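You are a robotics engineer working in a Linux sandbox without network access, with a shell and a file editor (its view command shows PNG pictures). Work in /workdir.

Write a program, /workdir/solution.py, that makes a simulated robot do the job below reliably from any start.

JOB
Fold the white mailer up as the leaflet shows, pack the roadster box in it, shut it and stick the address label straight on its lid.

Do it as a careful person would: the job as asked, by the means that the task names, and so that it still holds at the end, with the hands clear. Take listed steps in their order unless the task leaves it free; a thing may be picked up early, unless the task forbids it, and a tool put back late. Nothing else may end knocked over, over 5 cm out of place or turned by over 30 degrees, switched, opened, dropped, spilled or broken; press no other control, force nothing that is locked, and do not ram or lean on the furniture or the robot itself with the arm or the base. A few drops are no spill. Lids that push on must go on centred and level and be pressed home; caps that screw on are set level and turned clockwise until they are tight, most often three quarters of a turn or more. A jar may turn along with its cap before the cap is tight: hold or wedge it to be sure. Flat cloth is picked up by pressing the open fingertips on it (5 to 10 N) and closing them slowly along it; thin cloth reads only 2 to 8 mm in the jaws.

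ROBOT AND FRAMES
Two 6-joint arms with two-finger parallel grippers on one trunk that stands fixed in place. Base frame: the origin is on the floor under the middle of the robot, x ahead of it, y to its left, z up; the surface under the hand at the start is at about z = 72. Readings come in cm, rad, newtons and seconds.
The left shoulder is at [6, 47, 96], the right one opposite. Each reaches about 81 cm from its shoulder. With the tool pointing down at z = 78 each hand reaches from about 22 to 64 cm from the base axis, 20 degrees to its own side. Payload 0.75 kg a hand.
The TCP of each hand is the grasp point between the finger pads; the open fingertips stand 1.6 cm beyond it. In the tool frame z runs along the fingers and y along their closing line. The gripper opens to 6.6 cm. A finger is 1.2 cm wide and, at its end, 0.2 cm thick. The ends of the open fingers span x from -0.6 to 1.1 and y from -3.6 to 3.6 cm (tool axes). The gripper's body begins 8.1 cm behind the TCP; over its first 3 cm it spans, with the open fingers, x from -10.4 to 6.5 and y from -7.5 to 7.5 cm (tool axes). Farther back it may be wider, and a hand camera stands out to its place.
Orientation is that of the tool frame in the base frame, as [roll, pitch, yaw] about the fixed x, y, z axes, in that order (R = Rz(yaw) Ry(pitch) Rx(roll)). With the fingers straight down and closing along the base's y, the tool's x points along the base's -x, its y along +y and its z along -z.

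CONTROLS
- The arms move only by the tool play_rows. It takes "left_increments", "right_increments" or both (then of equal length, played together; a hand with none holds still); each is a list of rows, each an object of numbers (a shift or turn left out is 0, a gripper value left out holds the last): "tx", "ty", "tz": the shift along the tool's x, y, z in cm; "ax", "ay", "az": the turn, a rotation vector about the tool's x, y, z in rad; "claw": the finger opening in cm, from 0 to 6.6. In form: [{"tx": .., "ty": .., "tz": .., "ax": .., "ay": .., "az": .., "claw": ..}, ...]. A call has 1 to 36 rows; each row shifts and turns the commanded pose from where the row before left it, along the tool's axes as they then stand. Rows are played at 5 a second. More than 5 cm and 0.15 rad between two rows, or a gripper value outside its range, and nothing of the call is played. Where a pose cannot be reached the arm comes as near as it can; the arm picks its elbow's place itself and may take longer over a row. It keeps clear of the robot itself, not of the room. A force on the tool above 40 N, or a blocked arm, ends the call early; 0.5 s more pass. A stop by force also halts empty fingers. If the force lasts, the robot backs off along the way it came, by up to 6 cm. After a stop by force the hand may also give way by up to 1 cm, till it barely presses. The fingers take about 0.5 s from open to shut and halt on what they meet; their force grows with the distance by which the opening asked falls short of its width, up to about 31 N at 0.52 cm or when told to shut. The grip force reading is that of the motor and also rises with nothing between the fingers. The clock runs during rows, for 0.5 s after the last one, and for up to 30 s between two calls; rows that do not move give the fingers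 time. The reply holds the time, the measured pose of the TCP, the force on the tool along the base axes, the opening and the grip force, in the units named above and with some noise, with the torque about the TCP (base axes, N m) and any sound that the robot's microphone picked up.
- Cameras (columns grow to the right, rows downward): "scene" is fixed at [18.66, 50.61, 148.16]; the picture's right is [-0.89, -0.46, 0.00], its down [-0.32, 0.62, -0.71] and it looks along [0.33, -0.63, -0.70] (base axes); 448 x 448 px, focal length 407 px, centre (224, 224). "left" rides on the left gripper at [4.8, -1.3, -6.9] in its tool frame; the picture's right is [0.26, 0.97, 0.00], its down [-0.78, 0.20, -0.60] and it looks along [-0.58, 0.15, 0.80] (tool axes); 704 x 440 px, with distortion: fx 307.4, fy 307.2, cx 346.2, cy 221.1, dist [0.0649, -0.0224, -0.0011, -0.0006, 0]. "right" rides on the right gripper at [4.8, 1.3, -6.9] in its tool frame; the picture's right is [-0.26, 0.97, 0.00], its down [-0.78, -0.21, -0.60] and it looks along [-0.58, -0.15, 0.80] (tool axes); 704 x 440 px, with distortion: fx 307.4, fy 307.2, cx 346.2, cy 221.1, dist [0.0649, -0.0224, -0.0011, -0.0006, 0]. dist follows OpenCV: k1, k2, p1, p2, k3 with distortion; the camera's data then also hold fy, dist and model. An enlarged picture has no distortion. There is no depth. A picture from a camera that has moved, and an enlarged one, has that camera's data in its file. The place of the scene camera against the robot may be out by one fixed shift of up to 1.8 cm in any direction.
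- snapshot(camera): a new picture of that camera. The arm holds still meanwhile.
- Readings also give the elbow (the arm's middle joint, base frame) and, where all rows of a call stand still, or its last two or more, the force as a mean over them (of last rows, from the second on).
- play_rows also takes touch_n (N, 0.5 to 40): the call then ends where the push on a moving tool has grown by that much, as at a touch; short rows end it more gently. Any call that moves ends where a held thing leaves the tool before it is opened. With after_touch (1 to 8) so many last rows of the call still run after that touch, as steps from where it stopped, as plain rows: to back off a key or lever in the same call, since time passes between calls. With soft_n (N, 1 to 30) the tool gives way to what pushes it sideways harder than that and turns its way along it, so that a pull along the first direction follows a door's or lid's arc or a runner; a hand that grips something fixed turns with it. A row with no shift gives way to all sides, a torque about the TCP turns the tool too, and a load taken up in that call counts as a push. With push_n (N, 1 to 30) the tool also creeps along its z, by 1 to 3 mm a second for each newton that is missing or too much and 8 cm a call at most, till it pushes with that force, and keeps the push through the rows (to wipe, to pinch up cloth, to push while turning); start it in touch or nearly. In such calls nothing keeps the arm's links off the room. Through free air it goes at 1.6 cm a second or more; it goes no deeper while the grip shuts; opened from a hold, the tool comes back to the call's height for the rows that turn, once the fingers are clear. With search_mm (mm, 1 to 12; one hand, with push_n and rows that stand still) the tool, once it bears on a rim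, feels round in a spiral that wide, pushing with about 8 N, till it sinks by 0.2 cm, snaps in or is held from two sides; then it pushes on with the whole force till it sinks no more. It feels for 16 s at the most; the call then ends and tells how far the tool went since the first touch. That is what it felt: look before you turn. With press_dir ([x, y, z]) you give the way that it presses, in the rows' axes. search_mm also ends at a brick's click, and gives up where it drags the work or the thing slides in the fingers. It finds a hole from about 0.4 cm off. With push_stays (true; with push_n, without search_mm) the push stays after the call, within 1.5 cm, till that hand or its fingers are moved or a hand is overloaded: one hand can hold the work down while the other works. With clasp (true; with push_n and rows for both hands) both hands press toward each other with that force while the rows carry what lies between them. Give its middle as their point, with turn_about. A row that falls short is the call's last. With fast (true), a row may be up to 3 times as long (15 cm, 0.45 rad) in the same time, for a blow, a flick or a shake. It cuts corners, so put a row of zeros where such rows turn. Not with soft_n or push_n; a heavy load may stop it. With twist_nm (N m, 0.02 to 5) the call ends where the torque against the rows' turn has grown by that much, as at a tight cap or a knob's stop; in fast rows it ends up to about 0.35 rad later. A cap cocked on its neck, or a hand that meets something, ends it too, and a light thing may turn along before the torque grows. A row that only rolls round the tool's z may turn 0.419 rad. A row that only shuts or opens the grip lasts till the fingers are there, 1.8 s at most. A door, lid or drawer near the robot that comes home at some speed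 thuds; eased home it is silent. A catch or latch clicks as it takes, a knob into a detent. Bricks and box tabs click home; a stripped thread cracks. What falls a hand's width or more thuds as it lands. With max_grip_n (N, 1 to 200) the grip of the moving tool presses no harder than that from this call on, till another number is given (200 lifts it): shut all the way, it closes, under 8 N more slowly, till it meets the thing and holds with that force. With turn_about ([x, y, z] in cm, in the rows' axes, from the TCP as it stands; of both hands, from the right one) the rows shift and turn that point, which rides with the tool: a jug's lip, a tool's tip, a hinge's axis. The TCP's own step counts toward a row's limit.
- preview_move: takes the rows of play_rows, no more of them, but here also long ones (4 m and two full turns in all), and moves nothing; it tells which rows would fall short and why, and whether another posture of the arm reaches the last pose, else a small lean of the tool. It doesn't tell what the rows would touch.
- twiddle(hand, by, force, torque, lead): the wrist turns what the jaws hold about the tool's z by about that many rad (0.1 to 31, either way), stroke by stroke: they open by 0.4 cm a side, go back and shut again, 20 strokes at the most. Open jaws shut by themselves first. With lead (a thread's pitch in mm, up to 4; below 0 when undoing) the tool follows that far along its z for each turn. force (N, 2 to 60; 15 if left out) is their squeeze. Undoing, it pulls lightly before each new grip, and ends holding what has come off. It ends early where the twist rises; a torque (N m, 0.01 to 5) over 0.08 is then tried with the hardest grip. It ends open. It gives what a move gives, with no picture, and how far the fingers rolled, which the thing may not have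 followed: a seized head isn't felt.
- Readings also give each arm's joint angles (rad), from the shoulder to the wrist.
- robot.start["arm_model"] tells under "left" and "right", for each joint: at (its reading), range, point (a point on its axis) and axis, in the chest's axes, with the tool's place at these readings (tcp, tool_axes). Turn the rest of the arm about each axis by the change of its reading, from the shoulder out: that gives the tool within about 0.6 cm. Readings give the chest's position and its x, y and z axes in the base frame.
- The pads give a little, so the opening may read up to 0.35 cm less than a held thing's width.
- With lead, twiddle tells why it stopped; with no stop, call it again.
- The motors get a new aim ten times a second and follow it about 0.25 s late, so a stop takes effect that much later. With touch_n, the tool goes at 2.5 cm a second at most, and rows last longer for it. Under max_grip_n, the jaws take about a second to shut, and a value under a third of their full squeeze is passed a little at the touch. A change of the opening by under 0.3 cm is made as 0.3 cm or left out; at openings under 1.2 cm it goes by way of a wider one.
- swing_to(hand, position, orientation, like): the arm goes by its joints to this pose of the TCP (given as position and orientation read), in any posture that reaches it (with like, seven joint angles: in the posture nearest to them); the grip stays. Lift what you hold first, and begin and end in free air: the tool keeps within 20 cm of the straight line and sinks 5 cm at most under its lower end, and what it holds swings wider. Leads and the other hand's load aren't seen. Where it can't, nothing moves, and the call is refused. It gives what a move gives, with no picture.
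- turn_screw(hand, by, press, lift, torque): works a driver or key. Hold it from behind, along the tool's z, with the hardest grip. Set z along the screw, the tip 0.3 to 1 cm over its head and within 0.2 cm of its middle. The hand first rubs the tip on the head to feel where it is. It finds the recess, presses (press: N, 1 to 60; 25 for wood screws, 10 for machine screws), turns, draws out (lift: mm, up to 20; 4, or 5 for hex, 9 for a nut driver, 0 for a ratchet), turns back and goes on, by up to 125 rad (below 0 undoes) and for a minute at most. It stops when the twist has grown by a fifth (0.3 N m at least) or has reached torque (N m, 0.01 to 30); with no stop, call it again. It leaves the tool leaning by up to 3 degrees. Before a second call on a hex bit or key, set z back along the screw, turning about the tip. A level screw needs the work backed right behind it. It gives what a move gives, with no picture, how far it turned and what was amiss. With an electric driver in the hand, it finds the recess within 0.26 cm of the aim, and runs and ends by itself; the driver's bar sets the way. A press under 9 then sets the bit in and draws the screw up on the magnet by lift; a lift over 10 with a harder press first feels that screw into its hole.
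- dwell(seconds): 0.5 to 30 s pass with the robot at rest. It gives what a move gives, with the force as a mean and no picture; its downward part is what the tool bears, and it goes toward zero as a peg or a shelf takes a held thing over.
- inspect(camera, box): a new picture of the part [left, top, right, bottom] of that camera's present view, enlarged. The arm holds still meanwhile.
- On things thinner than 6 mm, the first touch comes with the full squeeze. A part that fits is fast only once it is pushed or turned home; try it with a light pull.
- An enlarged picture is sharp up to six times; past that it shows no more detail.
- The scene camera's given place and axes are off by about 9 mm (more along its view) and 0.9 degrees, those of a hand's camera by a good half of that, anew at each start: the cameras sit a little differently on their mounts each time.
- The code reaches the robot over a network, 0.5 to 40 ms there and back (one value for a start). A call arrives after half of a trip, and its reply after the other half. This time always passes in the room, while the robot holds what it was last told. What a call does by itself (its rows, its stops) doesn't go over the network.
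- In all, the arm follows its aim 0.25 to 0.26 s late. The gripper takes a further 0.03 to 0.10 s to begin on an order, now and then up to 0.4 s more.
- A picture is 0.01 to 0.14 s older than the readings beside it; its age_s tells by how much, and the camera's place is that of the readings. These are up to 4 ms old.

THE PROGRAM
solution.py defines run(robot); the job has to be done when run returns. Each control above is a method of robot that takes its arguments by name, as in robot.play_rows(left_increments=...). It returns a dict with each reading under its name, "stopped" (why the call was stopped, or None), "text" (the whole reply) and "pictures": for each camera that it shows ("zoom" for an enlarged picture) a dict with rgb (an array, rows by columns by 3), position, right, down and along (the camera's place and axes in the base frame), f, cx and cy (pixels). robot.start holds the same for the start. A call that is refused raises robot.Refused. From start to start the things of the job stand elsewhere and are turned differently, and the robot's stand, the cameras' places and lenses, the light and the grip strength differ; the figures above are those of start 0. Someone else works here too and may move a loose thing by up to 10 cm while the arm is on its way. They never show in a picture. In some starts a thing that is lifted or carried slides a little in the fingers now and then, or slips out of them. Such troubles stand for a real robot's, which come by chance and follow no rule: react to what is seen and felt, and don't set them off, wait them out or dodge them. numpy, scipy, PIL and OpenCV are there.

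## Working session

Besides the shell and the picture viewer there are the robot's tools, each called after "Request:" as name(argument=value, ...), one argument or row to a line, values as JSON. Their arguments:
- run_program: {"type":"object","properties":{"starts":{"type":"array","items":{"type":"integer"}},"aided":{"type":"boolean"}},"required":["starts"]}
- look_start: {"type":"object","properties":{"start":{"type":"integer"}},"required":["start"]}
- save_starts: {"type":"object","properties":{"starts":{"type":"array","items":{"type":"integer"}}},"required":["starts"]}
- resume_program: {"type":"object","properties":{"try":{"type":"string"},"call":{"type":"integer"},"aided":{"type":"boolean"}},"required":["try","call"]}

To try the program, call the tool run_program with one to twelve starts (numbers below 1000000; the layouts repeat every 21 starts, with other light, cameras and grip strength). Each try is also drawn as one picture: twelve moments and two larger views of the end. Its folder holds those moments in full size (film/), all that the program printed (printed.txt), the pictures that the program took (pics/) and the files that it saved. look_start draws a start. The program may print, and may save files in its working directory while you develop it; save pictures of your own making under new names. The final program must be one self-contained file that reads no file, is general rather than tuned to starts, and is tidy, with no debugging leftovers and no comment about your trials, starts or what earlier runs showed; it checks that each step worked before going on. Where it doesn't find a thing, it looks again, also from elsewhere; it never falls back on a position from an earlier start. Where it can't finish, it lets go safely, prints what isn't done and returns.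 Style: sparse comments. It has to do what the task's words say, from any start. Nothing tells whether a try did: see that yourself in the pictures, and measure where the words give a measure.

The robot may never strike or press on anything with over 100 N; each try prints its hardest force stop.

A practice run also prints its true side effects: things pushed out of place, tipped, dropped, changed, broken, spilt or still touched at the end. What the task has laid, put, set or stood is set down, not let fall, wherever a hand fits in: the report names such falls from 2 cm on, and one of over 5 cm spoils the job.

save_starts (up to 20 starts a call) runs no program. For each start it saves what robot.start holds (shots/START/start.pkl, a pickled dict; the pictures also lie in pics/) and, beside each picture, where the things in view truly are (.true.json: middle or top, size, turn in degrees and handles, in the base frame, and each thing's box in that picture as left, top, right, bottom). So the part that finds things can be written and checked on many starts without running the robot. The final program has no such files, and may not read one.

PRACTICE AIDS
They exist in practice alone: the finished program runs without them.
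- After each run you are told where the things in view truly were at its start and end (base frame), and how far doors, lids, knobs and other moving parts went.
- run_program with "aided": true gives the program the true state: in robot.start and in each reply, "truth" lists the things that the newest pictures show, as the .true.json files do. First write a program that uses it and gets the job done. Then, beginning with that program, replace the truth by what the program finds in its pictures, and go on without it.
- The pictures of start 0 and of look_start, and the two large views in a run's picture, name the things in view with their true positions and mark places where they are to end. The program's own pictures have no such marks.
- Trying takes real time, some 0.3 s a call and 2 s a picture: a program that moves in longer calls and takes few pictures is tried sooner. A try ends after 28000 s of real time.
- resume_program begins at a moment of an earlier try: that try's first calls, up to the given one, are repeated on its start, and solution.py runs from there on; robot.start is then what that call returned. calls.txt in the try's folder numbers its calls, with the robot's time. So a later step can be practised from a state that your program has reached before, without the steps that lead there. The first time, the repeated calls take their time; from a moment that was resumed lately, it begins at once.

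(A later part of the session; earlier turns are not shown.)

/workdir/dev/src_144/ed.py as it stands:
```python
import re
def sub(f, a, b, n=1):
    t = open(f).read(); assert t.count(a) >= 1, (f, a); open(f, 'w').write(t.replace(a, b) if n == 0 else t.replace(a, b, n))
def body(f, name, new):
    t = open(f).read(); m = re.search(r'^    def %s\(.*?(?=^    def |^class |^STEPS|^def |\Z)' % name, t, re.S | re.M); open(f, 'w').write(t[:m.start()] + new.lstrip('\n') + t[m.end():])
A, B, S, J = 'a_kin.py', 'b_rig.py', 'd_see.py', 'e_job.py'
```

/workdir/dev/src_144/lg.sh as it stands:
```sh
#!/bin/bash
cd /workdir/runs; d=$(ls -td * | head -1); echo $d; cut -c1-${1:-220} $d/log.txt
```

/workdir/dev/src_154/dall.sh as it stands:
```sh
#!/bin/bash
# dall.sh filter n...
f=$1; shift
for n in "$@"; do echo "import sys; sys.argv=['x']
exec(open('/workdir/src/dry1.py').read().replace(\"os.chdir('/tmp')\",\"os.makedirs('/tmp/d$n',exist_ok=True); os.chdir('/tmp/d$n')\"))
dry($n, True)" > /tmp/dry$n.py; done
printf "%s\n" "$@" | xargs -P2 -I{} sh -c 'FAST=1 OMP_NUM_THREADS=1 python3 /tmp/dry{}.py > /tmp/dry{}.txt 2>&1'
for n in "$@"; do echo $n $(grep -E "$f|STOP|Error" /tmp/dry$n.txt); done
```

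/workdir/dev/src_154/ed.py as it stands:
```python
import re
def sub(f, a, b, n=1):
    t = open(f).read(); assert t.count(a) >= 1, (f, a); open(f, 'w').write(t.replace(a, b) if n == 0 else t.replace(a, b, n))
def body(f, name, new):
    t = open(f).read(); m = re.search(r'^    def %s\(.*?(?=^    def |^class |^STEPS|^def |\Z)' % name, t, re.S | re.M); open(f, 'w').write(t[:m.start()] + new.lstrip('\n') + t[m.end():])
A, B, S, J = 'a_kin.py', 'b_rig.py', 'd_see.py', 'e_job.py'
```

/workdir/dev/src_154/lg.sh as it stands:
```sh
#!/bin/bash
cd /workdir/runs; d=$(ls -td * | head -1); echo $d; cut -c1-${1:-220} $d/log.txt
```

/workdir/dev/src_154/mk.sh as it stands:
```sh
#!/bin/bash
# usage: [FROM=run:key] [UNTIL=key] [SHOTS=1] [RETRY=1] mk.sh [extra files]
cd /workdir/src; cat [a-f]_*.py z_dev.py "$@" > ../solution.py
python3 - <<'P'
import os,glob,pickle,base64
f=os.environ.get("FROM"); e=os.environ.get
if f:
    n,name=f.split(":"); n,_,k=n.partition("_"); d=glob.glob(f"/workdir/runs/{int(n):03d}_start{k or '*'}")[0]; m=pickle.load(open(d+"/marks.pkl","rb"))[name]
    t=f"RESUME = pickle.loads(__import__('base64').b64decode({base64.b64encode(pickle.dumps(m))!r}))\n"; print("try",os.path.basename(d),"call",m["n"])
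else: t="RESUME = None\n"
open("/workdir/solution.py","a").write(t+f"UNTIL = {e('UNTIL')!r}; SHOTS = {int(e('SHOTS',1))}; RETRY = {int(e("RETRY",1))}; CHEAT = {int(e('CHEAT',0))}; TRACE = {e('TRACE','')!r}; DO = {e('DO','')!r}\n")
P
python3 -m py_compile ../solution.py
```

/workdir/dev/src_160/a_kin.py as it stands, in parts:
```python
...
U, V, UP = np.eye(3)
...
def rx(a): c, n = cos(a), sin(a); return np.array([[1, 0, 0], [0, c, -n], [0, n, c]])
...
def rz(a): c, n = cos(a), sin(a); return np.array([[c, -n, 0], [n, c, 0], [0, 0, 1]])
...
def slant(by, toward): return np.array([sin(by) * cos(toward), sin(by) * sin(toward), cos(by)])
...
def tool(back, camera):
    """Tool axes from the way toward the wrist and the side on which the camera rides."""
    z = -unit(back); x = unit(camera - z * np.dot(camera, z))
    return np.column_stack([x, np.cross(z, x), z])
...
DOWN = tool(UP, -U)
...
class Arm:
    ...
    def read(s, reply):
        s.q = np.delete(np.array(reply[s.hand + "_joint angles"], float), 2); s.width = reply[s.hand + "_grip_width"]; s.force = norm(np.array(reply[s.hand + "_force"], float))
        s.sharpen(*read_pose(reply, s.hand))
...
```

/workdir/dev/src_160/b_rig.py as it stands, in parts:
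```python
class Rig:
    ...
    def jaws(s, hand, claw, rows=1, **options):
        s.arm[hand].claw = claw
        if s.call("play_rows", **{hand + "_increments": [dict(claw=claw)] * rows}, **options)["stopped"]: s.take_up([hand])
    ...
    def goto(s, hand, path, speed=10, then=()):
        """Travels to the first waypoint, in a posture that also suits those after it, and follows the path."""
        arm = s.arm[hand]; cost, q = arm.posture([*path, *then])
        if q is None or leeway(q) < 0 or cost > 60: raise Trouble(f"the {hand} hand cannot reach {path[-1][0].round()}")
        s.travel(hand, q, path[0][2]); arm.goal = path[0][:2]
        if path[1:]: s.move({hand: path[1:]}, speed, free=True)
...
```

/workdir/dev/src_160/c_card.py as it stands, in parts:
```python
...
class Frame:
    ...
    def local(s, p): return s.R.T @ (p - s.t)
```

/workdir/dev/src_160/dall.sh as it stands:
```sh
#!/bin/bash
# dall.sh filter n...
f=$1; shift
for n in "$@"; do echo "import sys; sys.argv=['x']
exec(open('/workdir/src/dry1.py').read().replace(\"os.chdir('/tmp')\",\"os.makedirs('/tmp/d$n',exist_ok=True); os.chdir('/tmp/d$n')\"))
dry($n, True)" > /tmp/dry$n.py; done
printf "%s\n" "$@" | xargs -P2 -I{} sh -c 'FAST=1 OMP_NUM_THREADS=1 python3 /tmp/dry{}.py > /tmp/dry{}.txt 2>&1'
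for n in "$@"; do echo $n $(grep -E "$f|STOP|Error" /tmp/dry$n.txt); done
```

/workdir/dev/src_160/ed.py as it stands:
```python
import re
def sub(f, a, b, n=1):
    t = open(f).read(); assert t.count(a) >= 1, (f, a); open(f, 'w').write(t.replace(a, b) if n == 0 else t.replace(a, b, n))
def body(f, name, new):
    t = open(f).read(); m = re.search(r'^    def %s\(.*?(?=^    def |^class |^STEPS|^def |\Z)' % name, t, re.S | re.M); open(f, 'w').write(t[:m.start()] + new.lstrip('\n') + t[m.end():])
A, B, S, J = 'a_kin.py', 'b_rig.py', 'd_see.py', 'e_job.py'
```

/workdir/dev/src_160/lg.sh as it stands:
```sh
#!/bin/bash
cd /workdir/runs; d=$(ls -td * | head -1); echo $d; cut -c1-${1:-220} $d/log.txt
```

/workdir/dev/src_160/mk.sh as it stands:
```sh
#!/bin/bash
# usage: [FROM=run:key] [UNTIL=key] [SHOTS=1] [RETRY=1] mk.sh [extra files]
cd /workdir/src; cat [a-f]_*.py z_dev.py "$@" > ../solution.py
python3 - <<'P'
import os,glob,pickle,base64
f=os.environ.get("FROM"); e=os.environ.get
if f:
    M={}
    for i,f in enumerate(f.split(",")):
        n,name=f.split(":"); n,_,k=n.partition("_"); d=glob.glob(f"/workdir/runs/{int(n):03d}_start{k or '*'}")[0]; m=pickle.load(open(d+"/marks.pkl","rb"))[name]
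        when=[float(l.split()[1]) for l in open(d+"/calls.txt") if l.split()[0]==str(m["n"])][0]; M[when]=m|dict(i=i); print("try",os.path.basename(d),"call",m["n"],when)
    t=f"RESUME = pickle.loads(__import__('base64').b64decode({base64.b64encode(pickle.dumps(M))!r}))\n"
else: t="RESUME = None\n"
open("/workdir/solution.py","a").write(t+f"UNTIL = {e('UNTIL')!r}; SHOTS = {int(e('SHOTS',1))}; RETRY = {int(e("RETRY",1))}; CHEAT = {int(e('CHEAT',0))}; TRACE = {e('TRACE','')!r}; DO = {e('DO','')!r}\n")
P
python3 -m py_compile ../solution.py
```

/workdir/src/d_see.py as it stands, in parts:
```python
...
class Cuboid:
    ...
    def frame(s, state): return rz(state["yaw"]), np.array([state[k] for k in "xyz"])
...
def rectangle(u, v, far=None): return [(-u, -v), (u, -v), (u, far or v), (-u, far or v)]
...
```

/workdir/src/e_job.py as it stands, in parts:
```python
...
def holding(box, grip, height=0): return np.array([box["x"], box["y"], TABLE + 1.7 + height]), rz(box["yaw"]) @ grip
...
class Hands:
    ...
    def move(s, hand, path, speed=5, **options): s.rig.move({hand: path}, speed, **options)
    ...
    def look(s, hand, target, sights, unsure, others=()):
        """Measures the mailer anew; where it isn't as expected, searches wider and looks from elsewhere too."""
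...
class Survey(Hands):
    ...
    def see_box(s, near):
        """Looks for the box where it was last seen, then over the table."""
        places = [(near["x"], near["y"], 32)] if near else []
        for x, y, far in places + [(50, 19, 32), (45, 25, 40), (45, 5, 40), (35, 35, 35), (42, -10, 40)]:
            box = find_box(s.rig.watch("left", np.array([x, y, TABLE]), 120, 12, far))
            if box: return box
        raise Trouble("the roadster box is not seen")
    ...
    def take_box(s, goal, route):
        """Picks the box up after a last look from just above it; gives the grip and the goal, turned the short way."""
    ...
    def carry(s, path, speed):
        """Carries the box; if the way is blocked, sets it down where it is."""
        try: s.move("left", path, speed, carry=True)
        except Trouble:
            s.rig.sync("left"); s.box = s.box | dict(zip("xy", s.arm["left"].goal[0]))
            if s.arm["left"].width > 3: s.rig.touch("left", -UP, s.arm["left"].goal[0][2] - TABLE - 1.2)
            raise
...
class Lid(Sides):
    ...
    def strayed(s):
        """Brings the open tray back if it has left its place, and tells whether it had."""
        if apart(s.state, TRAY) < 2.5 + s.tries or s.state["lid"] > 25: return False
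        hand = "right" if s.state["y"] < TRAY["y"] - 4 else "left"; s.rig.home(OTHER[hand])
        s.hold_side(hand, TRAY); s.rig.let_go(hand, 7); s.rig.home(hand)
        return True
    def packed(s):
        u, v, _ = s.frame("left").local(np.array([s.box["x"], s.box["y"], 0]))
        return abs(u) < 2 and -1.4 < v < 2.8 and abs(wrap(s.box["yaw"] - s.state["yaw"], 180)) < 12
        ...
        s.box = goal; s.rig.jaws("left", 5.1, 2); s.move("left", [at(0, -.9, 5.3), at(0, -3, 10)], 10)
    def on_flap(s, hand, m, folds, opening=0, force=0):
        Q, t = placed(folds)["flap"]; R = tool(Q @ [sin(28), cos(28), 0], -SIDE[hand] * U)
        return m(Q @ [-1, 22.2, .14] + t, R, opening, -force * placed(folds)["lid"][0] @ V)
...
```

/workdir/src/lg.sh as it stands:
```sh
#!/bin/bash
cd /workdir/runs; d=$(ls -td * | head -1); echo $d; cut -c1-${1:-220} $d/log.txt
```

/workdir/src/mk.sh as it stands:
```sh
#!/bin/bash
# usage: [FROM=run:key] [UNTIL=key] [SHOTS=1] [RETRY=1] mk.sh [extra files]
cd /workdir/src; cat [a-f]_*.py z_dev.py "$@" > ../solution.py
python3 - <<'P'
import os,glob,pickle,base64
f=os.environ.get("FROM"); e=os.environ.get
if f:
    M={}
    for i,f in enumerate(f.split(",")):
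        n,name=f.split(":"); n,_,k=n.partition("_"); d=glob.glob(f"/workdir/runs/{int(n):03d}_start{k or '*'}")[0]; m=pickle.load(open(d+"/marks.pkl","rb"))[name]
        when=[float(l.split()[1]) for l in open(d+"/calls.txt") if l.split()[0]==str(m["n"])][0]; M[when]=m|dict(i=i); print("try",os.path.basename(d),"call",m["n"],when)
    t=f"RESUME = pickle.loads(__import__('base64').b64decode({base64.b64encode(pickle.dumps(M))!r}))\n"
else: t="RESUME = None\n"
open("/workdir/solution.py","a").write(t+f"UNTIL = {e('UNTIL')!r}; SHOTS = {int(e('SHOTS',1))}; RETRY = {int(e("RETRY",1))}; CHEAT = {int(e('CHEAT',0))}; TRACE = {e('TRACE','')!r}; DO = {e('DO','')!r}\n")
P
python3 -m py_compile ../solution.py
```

```bash
cd /workdir/src; python3 - <<'P'
exec(open('ed.py').read())
t=open(J).read(); a=t.index('    def packed'); b=t.index('    def on_flap')
t=t[:a]+'''    def set_in(s):
        """Carries the box round the wing and into the tray, with the hand tipped away from the lid."""
        m = s.frame("left"); grip, goal = s.take_box(s.state, [7.5, 0]); R = holding(goal, grip)[1]; Z = rz(s.state["yaw"])
        def at(u, v, z, tipped=0): return m([u, v, 1.7 + z])[0], Z @ rx(tipped) @ Z.T @ R
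        beside = m.local(holding(s.box, grip)[0])[0] > 15 or s.box["x"] > s.state["x"] + 12
        first = [holding(s.box, grip, 1.2), at(20, 6, 1.2), at(17, -3.2, 1.2), at(17, -3.2, 7.5)] if beside else [holding(s.box, grip, 7.5)]
        s.carry(first + [at(0, -3.2, 7.5), at(0, -.6, 7.2, 12), at(0, .3, 4.8, 12)], 8); s.carry([at(0, .3, .8, 12), (*at(0, .3, .6, 12), None, -3 * UP)], 5)
        s.box = goal; s.rig.jaws("left", 5.5, 2); s.move("left", [at(0, .3, 5.3, 12), at(0, -3, 10, 12)], 10)
    def make_room(s, u, v):
        """Spreads the fingers between the front wall and the box, where the tuck flap has to go."""
        m = s.frame("left"); R = tool(slant(8, -90), -U); middle = (v - 5.1) / 2
        s.rig.goto("left", [m([u, middle - .8, 10], R, 0), m([u, middle - .2, 5.5], R)], 8); s.move("left", [m([u, middle, 2.9], R)], 3)
        s.move("left", [m([u, -3.3, 2.9], R, 1.4)], 2, wait=2); s.move("left", [m([u, -3.3, 3.5], R, 0), m([u, -4, 10], R)], 8)
    def pack(s):
        s.look("left", (0, 3, 3), [(-40, 35), (0, 20)], ["lid", "flap"])
        if s.strayed(): return False
        s.box = s.see_box(s.box); corners = s.frame("left").local
        corners = np.array([s.frame("left").local(holding(s.box, DOWN)[0] + rz(s.box["yaw"]) @ [u, v, 0]) for u, v in rectangle(5, 2.2)])
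        if (np.abs(corners[:, :2]) > [9.5, 6.5]).any(): return s.set_in()
        u, v, _ = corners[corners[:, 1].argmin()]
        if v > -3.9 - .25 * s.tries: return True
        s.make_room(u / 2, v)
'''.replace('; corners = s.frame("left").local\n','\n')+t[b:]
open(J,'w').write(t)
P
FROM=160_43:pack DO='for h in SIDE: s.arm[h].read(D.robot.start); s.arm[h].claw = OPEN; s.rig.sync(h)
THEN="pack"' UNTIL=left_wing TRACE=set_in,carry,make_room ./mk.sh
```

```text
try 160_start43 call 459 700.4
```

Request:
resume_program(
  try="160_start43",
  call=492,
  aided=true,
)

```text
start 43: the program ran to its end; ended at 792 s after 46 calls; force stops 0; side effects: none; picture: runs/163_start43/film.png
truly, at the start (base frame, cm): white mailer middle [32.9, -14.3, 72.1], turned -121.0 degrees; roadster box middle [53.3, 19.5, 73.7], turned 170.0 degrees; white mailer inside top [33.3, -14.5, 72.3], turned -121.0 degrees; address label middle [55.3, -39.5, 79.5], turned -72.0 degrees; white mailer left inner wall middle [41.5, -0.1, 72.1], turned to 0.0 degrees (shut 90.0, open 0.0); white mailer left wall top middle [40.1, -2.4, 72.1], turned to 0.0 degrees (shut 90.0, open 0.0); white mailer left outer wall middle [38.7, -4.7, 72.1], turned to -0.0 degrees (shut 90.0, open 0.0); white mailer left front ear middle [32.0, -1.3, 72.1], turned to -0.0 degrees (shut 90.0, open 0.0); white mailer left back ear middle [44.9, -9.0, 72.1], turned to 0.0 degrees (shut 90.0, open 0.0); label feeder middle [59.4, -38.1, 75.7], turned -72.0 degrees; white mailer left lid wing middle [50.9, -14.2, 72.1], turned to 0.0 degrees (shut 90.0, open 0.0); white mailer right lid wing middle [41.1, -30.3, 72.1], turned to 0.0 degrees (shut 90.0, open 0.0); white mailer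 front wall middle [26.4, -10.4, 72.1], turned to 0.0 degrees (shut 90.0, open 0.0); white mailer back wall middle [39.5, -18.3, 72.1], turned to -0.0 degrees (shut 90.0, open 0.0); white mailer right back ear middle [33.8, -27.4, 72.1], turned to 0.0 degrees (shut 90.0, open 0.0); white mailer tuck flap middle [52.0, -25.9, 72.1], turned to 0.0 degrees (shut 90.0, open 0.0)
truly, at the end (base frame, cm): white mailer middle [35.6, 0.1, 72.1], turned -91.0 degrees; roadster box middle [36.0, 0.0, 74.0], turned 87.0 degrees; white mailer inside top [36.0, 0.1, 72.3], turned -91.0 degrees; address label middle [55.3, -39.5, 79.5], turned -72.0 degrees; white mailer tuck flap middle [44.3, -0.1, 88.7], turned to -0.0 degrees (shut 90.0, open 0.0); white mailer lid middle [42.3, 0.0, 81.8], turned to -16.0 degrees (shut 90.0, open 0.0); white mailer left lid wing middle [42.6, 9.4, 82.0], turned to 0.2 degrees (shut 90.0, open 0.0); white mailer left wall top middle [35.8, 8.6, 77.0], turned to 83.3 degrees (shut 90.0, open 0.0); white mailer right lid wing middle [42.1, -9.5, 82.0], turned to 0.8 degrees (shut 90.0, open 0.0); white mailer front wall middle [30.3, 0.2, 74.5], turned to 89.2 degrees (shut 90.0, open 0.0); white mailer left inner wall middle [35.8, 8.2, 74.7], turned to 95.8 degrees (shut 90.0, open 0.0); white mailer right wall top middle [35.4, -8.4, 77.0], turned to 80.5 degrees (shut 90.0, open 0.0); white mailer left front ear middle [32.8, 8.7, 74.4], turned to 89.4 degrees (shut 90.0, open 0.0); white mailer left outer wall middle [35.8, 9.0, 74.6], turned to 89.4 degrees (shut 90.0, open 0.0); white mailer back wall middle [40.9, 0.0, 74.6], turned to 89.7 degrees (shut 90.0, open 0.0); white mailer right inner wall middle [35.4, -8.0, 74.7], turned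 to 98.5 degrees (shut 90.0, open 0.0)
truly, parts that move: white mailer left inner wall turns from 90 (shut) to 0 (open) degrees: 0 at the start, 0 to 95.8 on the way, 95.8 at the end; white mailer left wall top turns from 90 (shut) to 0 (open) degrees: 0 at the start, 0 to 83.3 on the way, 83.3 at the end; white mailer left outer wall turns from 90 (shut) to 0 (open) degrees: -0 at the start, -0 to 89.4 on the way, 89.4 at the end; white mailer left front ear turns from 90 (shut) to 0 (open) degrees: -0 at the start, -0 to 89.4 on the way, 89.4 at the end; white mailer left back ear turns from 90 (shut) to 0 (open) degrees: 0 at the start, 0 to 0 on the way, 0 at the end; white mailer left lid wing turns from 90 (shut) to 0 (open) degrees: 0 at the start, 0 to 0.2 on the way, 0.2 at the end; white mailer right lid wing turns from 90 (shut) to 0 (open) degrees: 0 at the start, 0 to 0.8 on the way, 0.8 at the end; white mailer front wall turns from 90 (shut) to 0 (open) degrees: 0 at the start, 0 to 89.2 on the way, 89.2 at the end
```

```bash
cd /workdir/src; ./lg.sh 200; FROM=160_43:pack DO='for h in SIDE: s.arm[h].read(D.robot.start); s.arm[h].claw = OPEN; s.rig.sync(h)
s.look("left", (0, 3, 3), [(-40, 35), (0, 20)], ["lid", "flap"]); s.box = s.see_box(s.box); s.state["x"] -= 1.2; s.set_in(); s.state["x"] += 1.2
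m = s.frame("left"); R = tool(slant(15, -90), -U); s.rig.goto("left", [m([0, 2.4, 10], R, 0), m([0, 3, 5.5], R)], 8); s.move("left", [m([0, 3.2, 2.9], R)], 3); s.move("left", [m([0, 2.2, 2.9], R, 3.4)], 2, wait=2); s.move("left", [m([0, 2.2, 3.5], R, 0), m([0, 0, 10], R)], 8)
THEN="pack"' UNTIL=left_wing TRACE=set_in,carry,make_room,module ./mk.sh
```

```text
163_start43
== pack @461 sim 735 real 1 cpu 0
  fit 467 r2.4 0.38 x=36.4+0.00 y=0.2-0.04 yaw=-91+0.1 LT=83-8 RT=80+16 RI=98-5 | lid=-17 flap=0
  box 470 true 63.4 16.5 z1.7 87 +0.3 +0.6 -2
  box 480 true 57.4 19.6 z1.7 83 +0.0 -0.0 +0
  box 484 true 57.4 19.6 z1.7 83 +0.0 +0.2 +1
  [487] take_box: x=36.4 y=0.2 yaw=-91 F=89 B=90 lid=-16 LFE=89 LBE=89 LO=89 LT=83 LI=96 RFE=89 RBE=89 RO=90 RT=80 RI=98
     489 carry l [-0.1 0.1 6.2] e[-0.1 -0.2 -0.3] w4.3  
  carried [ 0.05 -0.1   0.38] w 4.32 
     491 carry l [0.2 0.2 2.1] e[0.2 -0.1 -0.2] w4.3  
  carried [ 0.11 -0.11  0.43] w 4.32 
     494 set_in l [-0.1 -3. 11.9] e[-0.1 -0. 0.2] w5.5 x=36.2 
  fit 501 r2.4 0.37 x=36.2+0.07 y=0.3-0.07 yaw=-91+0.1 LT=83-6 RT=80+16 RI=98-5 | lid=-17 flap=1
  box 504 true 36.6 0.2 z2.0 87 +0.2 -0.1 +0
== left_wing @504 sim 792 real 62 cpu 7
  label u 39.25 v 20.39 z 7.50 yaw 19 lid -16 flap -0
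== end @505 sim 792 real 62 cpu 7
try 160_start43 call 459 700.4
```

Request:
resume_program(
  try="160_start43",
  call=492,
  aided=true,
)

```text
start 43: the program ran to its end; ended at 989 s after 171 calls; force stops 0; side effects: none; picture: runs/164_start43/film.png
truly, at the start (base frame, cm): white mailer middle [32.9, -14.3, 72.1], turned -121.0 degrees; roadster box middle [53.3, 19.5, 73.7], turned 170.0 degrees; white mailer inside top [33.3, -14.5, 72.3], turned -121.0 degrees; address label middle [55.3, -39.5, 79.5], turned -72.0 degrees; white mailer left inner wall middle [41.5, -0.1, 72.1], turned to 0.0 degrees (shut 90.0, open 0.0); white mailer left wall top middle [40.1, -2.4, 72.1], turned to 0.0 degrees (shut 90.0, open 0.0); white mailer left outer wall middle [38.7, -4.7, 72.1], turned to -0.0 degrees (shut 90.0, open 0.0); white mailer left front ear middle [32.0, -1.3, 72.1], turned to -0.0 degrees (shut 90.0, open 0.0); white mailer left back ear middle [44.9, -9.0, 72.1], turned to 0.0 degrees (shut 90.0, open 0.0); label feeder middle [59.4, -38.1, 75.7], turned -72.0 degrees; white mailer left lid wing middle [50.9, -14.2, 72.1], turned to 0.0 degrees (shut 90.0, open 0.0); white mailer right lid wing middle [41.1, -30.3, 72.1], turned to 0.0 degrees (shut 90.0, open 0.0); white mailer front wall middle [26.4, -10.4, 72.1], turned to 0.0 degrees (shut 90.0, open 0.0); white mailer back wall middle [39.5, -18.3, 72.1], turned to -0.0 degrees (shut 90.0, open 0.0); white mailer right back ear middle [33.8, -27.4, 72.1], turned to 0.0 degrees (shut 90.0, open 0.0); white mailer tuck flap middle [52.0, -25.9, 72.1], turned to 0.0 degrees (shut 90.0, open 0.0)
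truly, at the end (base frame, cm): white mailer middle [50.9, 2.3, 77.3], turned 32.0 degrees; roadster box middle [49.5, 4.2, 74.8], turned -148.0 degrees; white mailer inside top [50.8, 2.5, 76.9], turned 32.0 degrees; address label middle [55.3, -39.5, 79.5], turned -72.0 degrees; white mailer tuck flap middle [41.4, 17.4, 72.3], turned to 0.1 degrees (shut 90.0, open 0.0); label feeder middle [59.4, -38.1, 75.7], turned -72.0 degrees; white mailer lid middle [45.2, 11.4, 72.7], turned to -13.3 degrees (shut 90.0, open 0.0); white mailer left lid wing middle [37.1, 6.5, 72.7], turned to 0.1 degrees (shut 90.0, open 0.0); white mailer right lid wing middle [53.1, 16.5, 72.7], turned to 0.6 degrees (shut 90.0, open 0.0); white mailer left wall top middle [41.2, 1.8, 78.2], turned to 83.3 degrees (shut 90.0, open 0.0); white mailer left front ear middle [42.8, -0.8, 80.7], turned to 89.4 degrees (shut 90.0, open 0.0); white mailer right wall top middle [55.6, 10.9, 78.2], turned to 80.7 degrees (shut 90.0, open 0.0); white mailer front wall middle [50.2, 3.4, 82.9], turned to 89.2 degrees (shut 90.0, open 0.0)
truly, parts that move: white mailer left inner wall turns from 90 (shut) to 0 (open) degrees: 0 at the start, 0 to 95.8 on the way, 95.7 at the end; white mailer left wall top turns from 90 (shut) to 0 (open) degrees: 0 at the start, 0 to 83.3 on the way, 83.3 at the end; white mailer left outer wall turns from 90 (shut) to 0 (open) degrees: -0 at the start, -0 to 89.4 on the way, 89.4 at the end; white mailer left front ear turns from 90 (shut) to 0 (open) degrees: -0 at the start, -0 to 89.5 on the way, 89.4 at the end; white mailer left back ear turns from 90 (shut) to 0 (open) degrees: 0 at the start, 0 to 0 on the way, 0 at the end; white mailer left lid wing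 turns from 90 (shut) to 0 (open) degrees: 0 at the start, 0 to 0.2 on the way, 0.1 at the end; white mailer right lid wing turns from 90 (shut) to 0 (open) degrees: 0 at the start, 0 to 0.8 on the way, 0.6 at the end; white mailer front wall turns from 90 (shut) to 0 (open) degrees: 0 at the start, 0 to 91.6 on the way, 89.2 at the end
Trying again: the mailer is not seen as it should be
Trying again: the mailer is not seen as it should be
Trying again: the mailer is not seen as it should be
```

```bash
cd /workdir/src; ./lg.sh 200
```

```text
164_start43
  fit 467 r2.4 0.37 x=36.4+0.10 y=0.2-0.03 yaw=-91+0.1 LT=83-8 RT=80+16 RI=98-5 | lid=-18 flap=1
  box 470 true 63.4 16.5 z1.7 87 +0.3 +0.6 -1
  box 480 true 57.4 19.6 z1.7 85 -0.0 +0.0 +0
  box 484 true 57.4 19.6 z1.7 85 -0.1 +0.1 +1
  [487] take_box: x=36.4 y=0.2 yaw=-91 F=89 B=90 lid=-16 LFE=89 LBE=89 LO=89 LT=83 LI=96 RFE=89 RBE=89 RO=90 RT=80 RI=98
     489 carry l [0. 0.2 6.3] e[0. -0.1 -0.2] w4.3  
  carried [0.14 0.23 0.04] w 4.32 
     491 carry l [0.1 0.4 2.4] e[0.1 0.1 0.1] w4.3  
  carried [ 0.12  0.11 -0.03] w 4.32 
     494 set_in l [-0. -3. 11.9] e[-0. 0. 0.2] w5.5 x=35.4 y=0.4 yaw=-92 lid=-18 
     499 <module> l [0.1 2.8 5.3] e[0.1 -0.2 -0.2] w0.0 lid=-20 
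     500 <module> l [-0. 3.5 3.1] e[-0. 0.3 0.2] w0.0 lid=-26 tilt[0.2 0.  0. ] 
     501 <module> l [-0.1 2.3 2.9] e[-0.1 0.1 0. ] w3.4 x=36.8 y=0.0 yaw=-89 lid=-20 
     502 <module> l [-0.1 -0.2 10.2] e[-0.1 -0.2 0.2] w0.0  
== pack @502 sim 794 real 55 cpu 4
  fit 509 r2.4 0.34 x=36.8+0.31 y=0.0-0.03 yaw=-89+0.5 LT=83-7 RT=80+16 RI=98-5 | lid=-22 flap=-1
  box 512 true 33.9 0.3 z2.0 91 +0.1 +0.0 +1
     516 make_room l [2.6 -5.5 5.4] e[-0.1 -0.1 -0.1] w0.0  
     517 make_room l [2.6 -4.8 3.6] e[-0.1 0.4 0.7] w0.0  
     518 make_room l [2.2 -3.7 3.7] e[-0.5 -0.4 0.8] w1.5 x=37.0 y=-0.3 yaw=-88 lid=-19 
     519 make_room l [2.6 -4.1 10.1] e[-0.1 -0.1 0.1] w0.0 x=38.0 yaw=-89 
  fit 526 r2.4 0.36 x=38.0+0.02 y=-0.3-0.09 yaw=-89-0.1 LT=83-6 RT=80+16 RI=98-5 | lid=-19 flap=0
  box 529 true 35.2 0.0 z2.0 90 +0.0 +0.0 +1
     533 make_room l [2.9 -5.2 5.4] e[0.2 0.1 -0.1] w0.0  
     534 make_room l [2.9 -4.6 3.6] e[0.2 0.4 0.7] w0.0  
     535 make_room l [2.4 -3.6 3.7] e[-0.4 -0.3 0.8] w1.4 y=-0.8 
     536 make_room l [2.9 -4. 10. ] e[0.2 0. 0. ] w0.0 x=39.0 
  fit 542 r2.4 0.36 x=39.0+0.04 y=-0.8-0.01 yaw=-89-0.1 LFE=89-3 LBE=89-3 LT=83-5 LI=96+3 RT=81+16 RI=98-5 | lid=-19 flap=2
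  box 544 true 36.2 -0.4 z2.0 90 -0.0 -0.0 +1
     548 make_room l [2.5 -5.3 5.4] e[-0.2 0. -0.1] w0.0  
     549 make_room l [2.2 -4.8 4.8] e[-0.5 0.3 1.9] w0.0 x=39.3 y=-1.1 F=92 
     550 make_room l [1.8 -3.3 4.8] e[-0.9 -0. 1.9] w1.5 x=40.0 y=-1.3 yaw=-87 
     551 make_room l [2.6 -4.2 9.8] e[-0.1 -0.2 -0.2] w0.0 x=36.9 y=-0.4 yaw=-77 F=90 tilt[5.6 2.5 2.6] 
  fit 558 r2.4 -0.04 x=47.7-7.04 y=7.4-8.67 yaw=87-183.9 lid=-18+100 flap=-0+3 LFE=89-3 LBE=89-3 LT=83-5 LI=96+3 RT=81+16 RI=98-5 | lid=82 flap=3
  fit 558 r12 0.00 x=47.7-0.72 y=7.4+3.74 yaw=87-155.4 lid=-18+95 flap=-0+94 LFE=89-3 LBE=89-3 LT=83-5 LI=96+3 RT=81+16 RI=98-5 | lid=76 flap=94
  ! 560 heard: thud
  fit 565 r2.4 -0.10 x=51.5-13.84 y=2.5+1.71 yaw=32-125.2 lid=-13+79 flap=0+21 LFE=89-3 LBE=89-3 LT=83-5 LI=96+3 RT=81+16 RI=98-5 | lid=66 flap=21
  fit 565 r12 0.01 x=51.5-7.12 y=2.5+9.33 yaw=32-84.2 lid=-13-5 LFE=89-3 LBE=89-3 LT=83-5 LI=96+3 RT=81+15 RI=98-5 | lid=-18 flap=3
TROUBLE 565 look < pack Trouble('the mailer is not seen as it should be')
     l tip [ 6.62 -4.97 22.86] err [ 0.03 -0.02  0.09] w 6.59
     r tip [ 36.92 -13.11  23.56] err [-0.07  0.51  0.7 ] w 6.59
  [566] trouble: x=51.5 y=2.5 yaw=32 lid=-13 tilt[8.4 3.1 3.1]
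  fit 582 r2.4 -0.20 x=51.5-12.40 y=2.5+1.57 yaw=32-121.4 lid=-13+73 flap=0+15 LFE=89-3 LBE=89-3 LT=83-5 LI=96+3 RT=81+16 RI=98-5 | lid=60 flap=15
  fit 582 r12 0.03 x=51.5-7.42 y=2.5+8.08 yaw=32-74.0 lid=-13-5 LFE=89-3 LBE=89-3 LT=83-5 LI=96+3 RT=81+16 RI=98-5 | lid=-18 flap=3
  fit 589 r2.4 -0.15 x=51.5-15.83 y=2.5+3.63 yaw=32-110.4 lid=-13+61 LFE=89-3 LBE=89-3 LT=83-5 LI=96+3 RT=81+16 RI=98-5 | lid=48 flap=-0
  fit 589 r12 0.06 x=51.5-6.33 y=2.5+9.61 yaw=32-88.7 lid=-13-5 LFE=89-3 LBE=89-3 LT=83-5 LI=96+3 RT=81+15 RI=98-6 | lid=-18 flap=3
TROUBLE 589 look < pack Trouble('the mailer is not seen as it should be')
     l tip [ 6.65 -4.92 22.82] err [0.06 0.04 0.04] w 6.59
     r tip [ 36.98 -13.65  22.69] err [-0.04 -0.06 -0.31] w 6.59
  [590] trouble:  tilt[8.4 3.1 3.1]
  fit 607 r2.4 -0.20 x=51.5-12.35 y=2.5+1.57 yaw=32-121.4 lid=-13+73 flap=0+15 LFE=89-3 LBE=89-3 LT=83-5 LI=96+3 RT=81+16 RI=98-5 | lid=59 flap=15
  fit 607 r12 0.05 x=51.5-6.99 y=2.5+8.10 yaw=32-75.6 lid=-13-5 LFE=89-3 LBE=89-3 LT=83-5 LI=96+3 RT=81+16 RI=98-5 | lid=-18 flap=3
  fit 614 r2.4 -0.16 x=51.5-16.80 y=2.5-0.16 yaw=32-116.9 lid=-13+67 flap=0+9 LFE=89-3 LBE=89-3 LT=83-5 LI=96+3 RT=81+16 RI=98-5 | lid=54 flap=9
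  fit 614 r12 0.06 x=51.5-6.29 y=2.5+9.62 yaw=32-88.9 lid=-13+4 LFE=89-3 LBE=89-3 LT=83-5 LI=96+3 RT=81+16 RI=98-5 | lid=-9 flap=3
TROUBLE 614 look < pack Trouble('the mailer is not seen as it should be')
     l tip [ 6.62 -4.96 22.84] err [ 0.03 -0.01  0.07] w 6.59
     r tip [ 36.97 -13.66  22.76] err [-0.05 -0.07 -0.24] w 6.59
  [615] trouble:  tilt[8.4 3.1 3.1]
STOPPED  SystemError('gave up')
     l tip [ 39.   -12.37  22.86] err [ 0.03  0.   -0.14] w 6.59
     r tip [ 36.94 -13.53  23.01] err [-0.08  0.07  0.01] w 6.59
  [628] stop:  tilt[8.4 nan nan]
```

```bash
cd /workdir/src; python3 - <<'P'
exec(open('ed.py').read())
t=open(J).read(); a=t.index('    def make_room'); b=t.index('    def on_flap')
t=t[:a]+'''    def pack(s):
        s.look("left", (0, 3, 3), [(-40, 35), (0, 20)], ["lid", "flap"])
        if s.strayed(): return False
        s.box = s.see_box(s.box); u, v, _ = s.frame("left").local(holding(s.box, DOWN)[0]); turn = s.box["yaw"] - s.state["yaw"]
        if (np.abs([u, v]) + np.abs(rz(turn)[:2, :2]) @ [5, 2.2] < [9, 6]).all(): return True
        s.set_in()
'''+t[b:]
open(J,'w').write(t)
P
./mk.sh; ./dall.sh TROUBLE 3 9 2>&1 | tail -5; TRACE=tuck,press_home,set_in ./mk.sh
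```

```text
3 ["STOPPED SystemError('gave up')"]
9 ["STOPPED SystemError('gave up')"]
```

Request:
run_program(
  starts=[64,66,68,71,73,75,77,79,81,83,85,87],
  aided=true,
)

```text
start 64: the program ran to its end; ended at 1110 s after 764 calls; force stops 0; side effects: none; picture: runs/165_start64/film.png
truly, at the start (base frame, cm): white mailer middle [32.9, -14.3, 72.1], turned -121.0 degrees; roadster box middle [53.3, 19.5, 73.7], turned 170.0 degrees; white mailer inside top [33.3, -14.5, 72.3], turned -121.0 degrees; address label middle [55.3, -39.5, 79.5], turned -72.0 degrees; white mailer left front ear middle [32.0, -1.3, 72.1], turned to -0.0 degrees (shut 90.0, open 0.0); white mailer right back ear middle [33.8, -27.4, 72.1], turned to 0.0 degrees (shut 90.0, open 0.0); white mailer right wall top middle [25.7, -26.3, 72.1], turned to 0.0 degrees (shut 90.0, open 0.0); white mailer right inner wall middle [24.3, -28.6, 72.1], turned to 0.0 degrees (shut 90.0, open 0.0); white mailer right outer wall middle [27.1, -24.0, 72.1], turned to -0.0 degrees (shut 90.0, open 0.0); white mailer right lid wing middle [41.1, -30.3, 72.1], turned to 0.0 degrees (shut 90.0, open 0.0); white mailer left wall top middle [40.1, -2.4, 72.1], turned to 0.0 degrees (shut 90.0, open 0.0); white mailer left inner wall middle [41.5, -0.1, 72.1], turned to 0.0 degrees (shut 90.0, open 0.0); white mailer left outer wall middle [38.7, -4.7, 72.1], turned to -0.0 degrees (shut 90.0, open 0.0); white mailer front wall middle [26.4, -10.4, 72.1], turned to 0.0 degrees (shut 90.0, open 0.0); white mailer back wall middle [39.5, -18.3, 72.1], turned to -0.0 degrees (shut 90.0, open 0.0); white mailer right front ear middle [20.9, -19.7, 72.1], turned to -0.0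 degrees (shut 90.0, open 0.0)
truly, at the end (base frame, cm): white mailer middle [39.9, -0.7, 72.1], turned -92.0 degrees; white mailer inside top [40.3, -0.8, 72.3], turned -92.0 degrees; address label middle [40.3, -3.0, 76.9], turned -91.0 degrees; white mailer right wall top middle [39.7, -9.3, 77.0], turned to 88.1 degrees (shut 90.0, open 0.0); white mailer left wall top middle [40.2, 7.8, 77.0], turned to 82.1 degrees (shut 90.0, open 0.0); white mailer right outer wall middle [39.7, -9.6, 74.6], turned to 89.4 degrees (shut 90.0, open 0.0); white mailer right inner wall middle [39.7, -8.9, 74.6], turned to 91.1 degrees (shut 90.0, open 0.0); white mailer right lid wing middle [39.7, -8.5, 75.0], turned to 88.8 degrees (shut 90.0, open 0.0); white mailer left outer wall middle [40.2, 8.1, 74.6], turned to 89.5 degrees (shut 90.0, open 0.0); label feeder middle [59.4, -38.1, 75.7], turned -72.0 degrees; white mailer left inner wall middle [40.2, 7.4, 74.7], turned to 97.0 degrees (shut 90.0, open 0.0); white mailer left lid wing middle [40.2, 6.9, 75.0], turned to 90.4 degrees (shut 90.0, open 0.0); white mailer front wall middle [34.7, -0.6, 74.5], turned to 89.4 degrees (shut 90.0, open 0.0); white mailer tuck flap middle [35.0, -0.6, 74.4], turned to 88.0 degrees (shut 90.0, open 0.0); white mailer lid middle [40.0, -0.7, 76.7], turned to 91.4 degrees (shut 90.0, open 0.0)
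truly, parts that move: white mailer left front ear turns from 90 (shut) to 0 (open) degrees: -0 at the start, -34 to 138.2 on the way, 89.4 at the end; white mailer right back ear turns from 90 (shut) to 0 (open) degrees: 0 at the start, -1.4 to 140.5 on the way, 89.4 at the end; white mailer right wall top turns from 90 (shut) to 0 (open) degrees: 0 at the start, 0 to 99.1 on the way, 88.1 at the end; white mailer right inner wall turns from 90 (shut) to 0 (open) degrees: 0 at the start, 0 to 100.6 on the way, 91.1 at the end; white mailer right outer wall turns from 90 (shut) to 0 (open) degrees: -0 at the start, -0 to 90.5 on the way, 89.4 at the end; white mailer right lid wing turns from 90 (shut) to 0 (open) degrees: 0 at the start, -2.5 to 165.5 on the way, 88.8 at the end; white mailer left wall top turns from 90 (shut) to 0 (open) degrees: 0 at the start, 0 to 98.8 on the way, 82.1 at the end; white mailer left inner wall turns from 90 (shut) to 0 (open) degrees: 0 at the start, 0 to 110 on the way, 97 at the end

start 66: the program ran to its end; ended at 1119 s after 762 calls; force stops 0; side effects: none; picture: runs/165_start66/film.png
truly, at the start (base frame, cm): white mailer middle [37.0, -5.6, 72.1], turned -107.0 degrees; roadster box middle [53.1, 20.5, 73.7], turned -110.0 degrees; white mailer inside top [37.4, -5.7, 72.3], turned -107.0 degrees; address label middle [51.1, -35.5, 79.5], turned -67.0 degrees; white mailer left front ear middle [33.0, 6.9, 72.1], turned to -0.0 degrees (shut 90.0, open 0.0); white mailer front wall middle [29.7, -3.4, 72.1], turned to 0.0 degrees (shut 90.0, open 0.0); white mailer right wall top middle [32.9, -19.0, 72.1], turned to 0.0 degrees (shut 90.0, open 0.0); white mailer right outer wall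 middle [33.7, -16.4, 72.1], turned to -0.0 degrees (shut 90.0, open 0.0); white mailer right inner wall middle [32.1, -21.6, 72.1], turned to 0.0 degrees (shut 90.0, open 0.0); white mailer left outer wall middle [40.3, 5.1, 72.1], turned to -0.0 degrees (shut 90.0, open 0.0); white mailer right front ear middle [26.6, -13.7, 72.1], turned to -0.0 degrees (shut 90.0, open 0.0); white mailer left wall top middle [41.1, 7.7, 72.1], turned to 0.0 degrees (shut 90.0, open 0.0); white mailer right back ear middle [41.0, -18.1, 72.1], turned to 0.0 degrees (shut 90.0, open 0.0); white mailer left inner wall middle [41.9, 10.3, 72.1], turned to 0.0 degrees (shut 90.0, open 0.0); white mailer left back ear middle [47.3, 2.4, 72.1], turned to 0.0 degrees (shut 90.0, open 0.0); white mailer back wall middle [44.3, -7.9, 72.1], turned to -0.0 degrees (shut 90.0, open 0.0)
truly, at the end (base frame, cm): white mailer inside top [39.9, -0.1, 72.3], turned -89.0 degrees; address label middle [39.7, -2.4, 76.9], turned -88.0 degrees; label feeder middle [55.0, -33.8, 75.7], turned -67.0 degrees; white mailer right wall top middle [39.6, -8.6, 77.0], turned to 86.8 degrees (shut 90.0, open 0.0); white mailer left wall top middle [39.3, 8.4, 77.0], turned to 81.9 degrees (shut 90.0, open 0.0); white mailer right outer wall middle [39.6, -9.0, 74.6], turned to 89.4 degrees (shut 90.0, open 0.0); white mailer left outer wall middle [39.3, 8.7, 74.6], turned to 89.5 degrees (shut 90.0, open 0.0); white mailer right inner wall middle [39.6, -8.3, 74.6], turned to 92.3 degrees (shut 90.0, open 0.0); white mailer right lid wing middle [39.6, -7.8, 75.0], turned to 88.9 degrees (shut 90.0, open 0.0); white mailer left inner wall middle [39.4, 8.0, 74.7], turned to 97.2 degrees (shut 90.0,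 open 0.0); white mailer left lid wing middle [39.4, 7.6, 75.0], turned to 88.7 degrees (shut 90.0, open 0.0); white mailer front wall middle [34.2, -0.2, 74.5], turned to 89.3 degrees (shut 90.0, open 0.0); white mailer tuck flap middle [34.5, -0.2, 74.4], turned to 88.0 degrees (shut 90.0, open 0.0); white mailer lid middle [39.5, -0.1, 76.7], turned to 91.4 degrees (shut 90.0, open 0.0)
truly, parts that move: white mailer left front ear turns from 90 (shut) to 0 (open) degrees: -0 at the start, -31.1 to 130.6 on the way, 89.4 at the end; white mailer front wall turns from 90 (shut) to 0 (open) degrees: 0 at the start, 0 to 149.2 on the way, 89.3 at the end; white mailer right wall top turns from 90 (shut) to 0 (open) degrees: 0 at the start, 0 to 99.1 on the way, 86.8 at the end; white mailer right outer wall turns from 90 (shut) to 0 (open) degrees: -0 at the start, -0.1 to 90.5 on the way, 89.4 at the end; white mailer right inner wall turns from 90 (shut) to 0 (open) degrees: 0 at the start, 0 to 109 on the way, 92.3 at the end; white mailer left outer wall turns from 90 (shut) to 0 (open) degrees: -0 at the start, -0.1 to 90.5 on the way, 89.5 at the end; white mailer right front ear turns from 90 (shut) to 0 (open) degrees: -0 at the start, -39.5 to 137.7 on the way, 89.4 at the end; white mailer left wall top turns from 90 (shut) to 0 (open) degrees: 0 at the start, 0 to 98.6 on the way, 81.9 at the end

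start 68: the program ran to its end; ended at 1389 s after 931 calls; force stops 2, the hardest at 41 N; side effects: none; picture: runs/165_start68/film.png
truly, at the start (base frame, cm): white mailer middle [32.4, -2.4, 72.1], turned -83.0 degrees; roadster box middle [56.9, 15.1, 73.7], turned -73.0 degrees; white mailer inside top [32.8, -2.4, 72.3], turned -83.0 degrees; address label middle [48.8, -32.6, 79.5], turned -107.0 degrees; white mailer right inner wall middle [34.3, -19.0, 72.1], turned to 0.0 degrees (shut 90.0, open 0.0); white mailer right wall top middle [34.0, -16.3, 72.1], turned to 0.0 degrees (shut 90.0, open 0.0); white mailer right outer wall middle [33.7, -13.6, 72.1], turned to -0.0 degrees (shut 90.0, open 0.0); white mailer right back ear middle [41.1, -12.2, 72.1], turned to 0.0 degrees (shut 90.0, open 0.0); white mailer right front ear middle [26.2, -14.0, 72.1], turned to -0.0 degrees (shut 90.0, open 0.0); white mailer right lid wing middle [48.7, -10.0, 72.1], turned to 0.0 degrees (shut 90.0, open 0.0); label feeder middle [52.9, -33.9, 75.7], turned -107.0 degrees; white mailer back wall middle [40.0, -1.5, 72.1], turned to -0.0 degrees (shut 90.0, open 0.0); white mailer front wall middle [24.8, -3.3, 72.1], turned to 0.0 degrees (shut 90.0, open 0.0); white mailer lid middle [47.4, -0.7, 72.1], turned to -0.0 degrees (shut 90.0, open 0.0); white mailer tuck flap middle [54.5, 0.2, 72.1], turned to 0.0 degrees (shut 90.0, open 0.0); white mailer left back ear middle [38.6, 9.1, 72.1], turned to 0.0 degrees (shut 90.0, open 0.0)
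truly, at the end (base frame, cm): white mailer middle [36.0, 2.3, 72.1], turned -96.0 degrees; roadster box middle [57.0, 19.9, 73.7], turned -91.0 degrees; white mailer inside top [36.4, 2.2, 72.3], turned -96.0 degrees; address label middle [48.8, -32.6, 79.5], turned -107.0 degrees; white mailer left wall top middle [37.2, 14.0, 76.3], turned to 42.3 degrees (shut 90.0, open 0.0); white mailer left inner wall middle [37.0, 11.7, 77.2], turned to 70.1 degrees (shut 90.0, open 0.0); label feeder middle [52.9, -33.9, 75.7], turned -107.0 degrees; white mailer left front ear middle [33.5, 11.5, 74.7], turned to 79.3 degrees (shut 90.0, open 0.0); white mailer right inner wall middle [34.4, -14.3, 72.3], turned to 0.0 degrees (shut 90.0, open 0.0); white mailer left outer wall middle [37.1, 12.6, 74.0], turned to 51.6 degrees (shut 90.0, open 0.0); white mailer left lid wing middle [46.0, 10.7, 81.4], turned to -0.2 degrees (shut 90.0, open 0.0); white mailer right wall top middle [34.6, -11.6, 72.2], turned to 0.5 degrees (shut 90.0, open 0.0); white mailer right front ear middle [29.1, -7.8, 74.3], turned to -8.2 degrees (shut 90.0, open 0.0); white mailer right lid wing middle [44.0, -8.0, 81.4], turned to 1.1 degrees (shut 90.0, open 0.0); white mailer right outer wall middle [34.9, -8.9, 72.2], turned to 0.8 degrees (shut 90.0, open 0.0); white mailer right back ear middle [40.8, -9.0, 74.3], turned to -0.1 degrees (shut 90.0, open 0.0)
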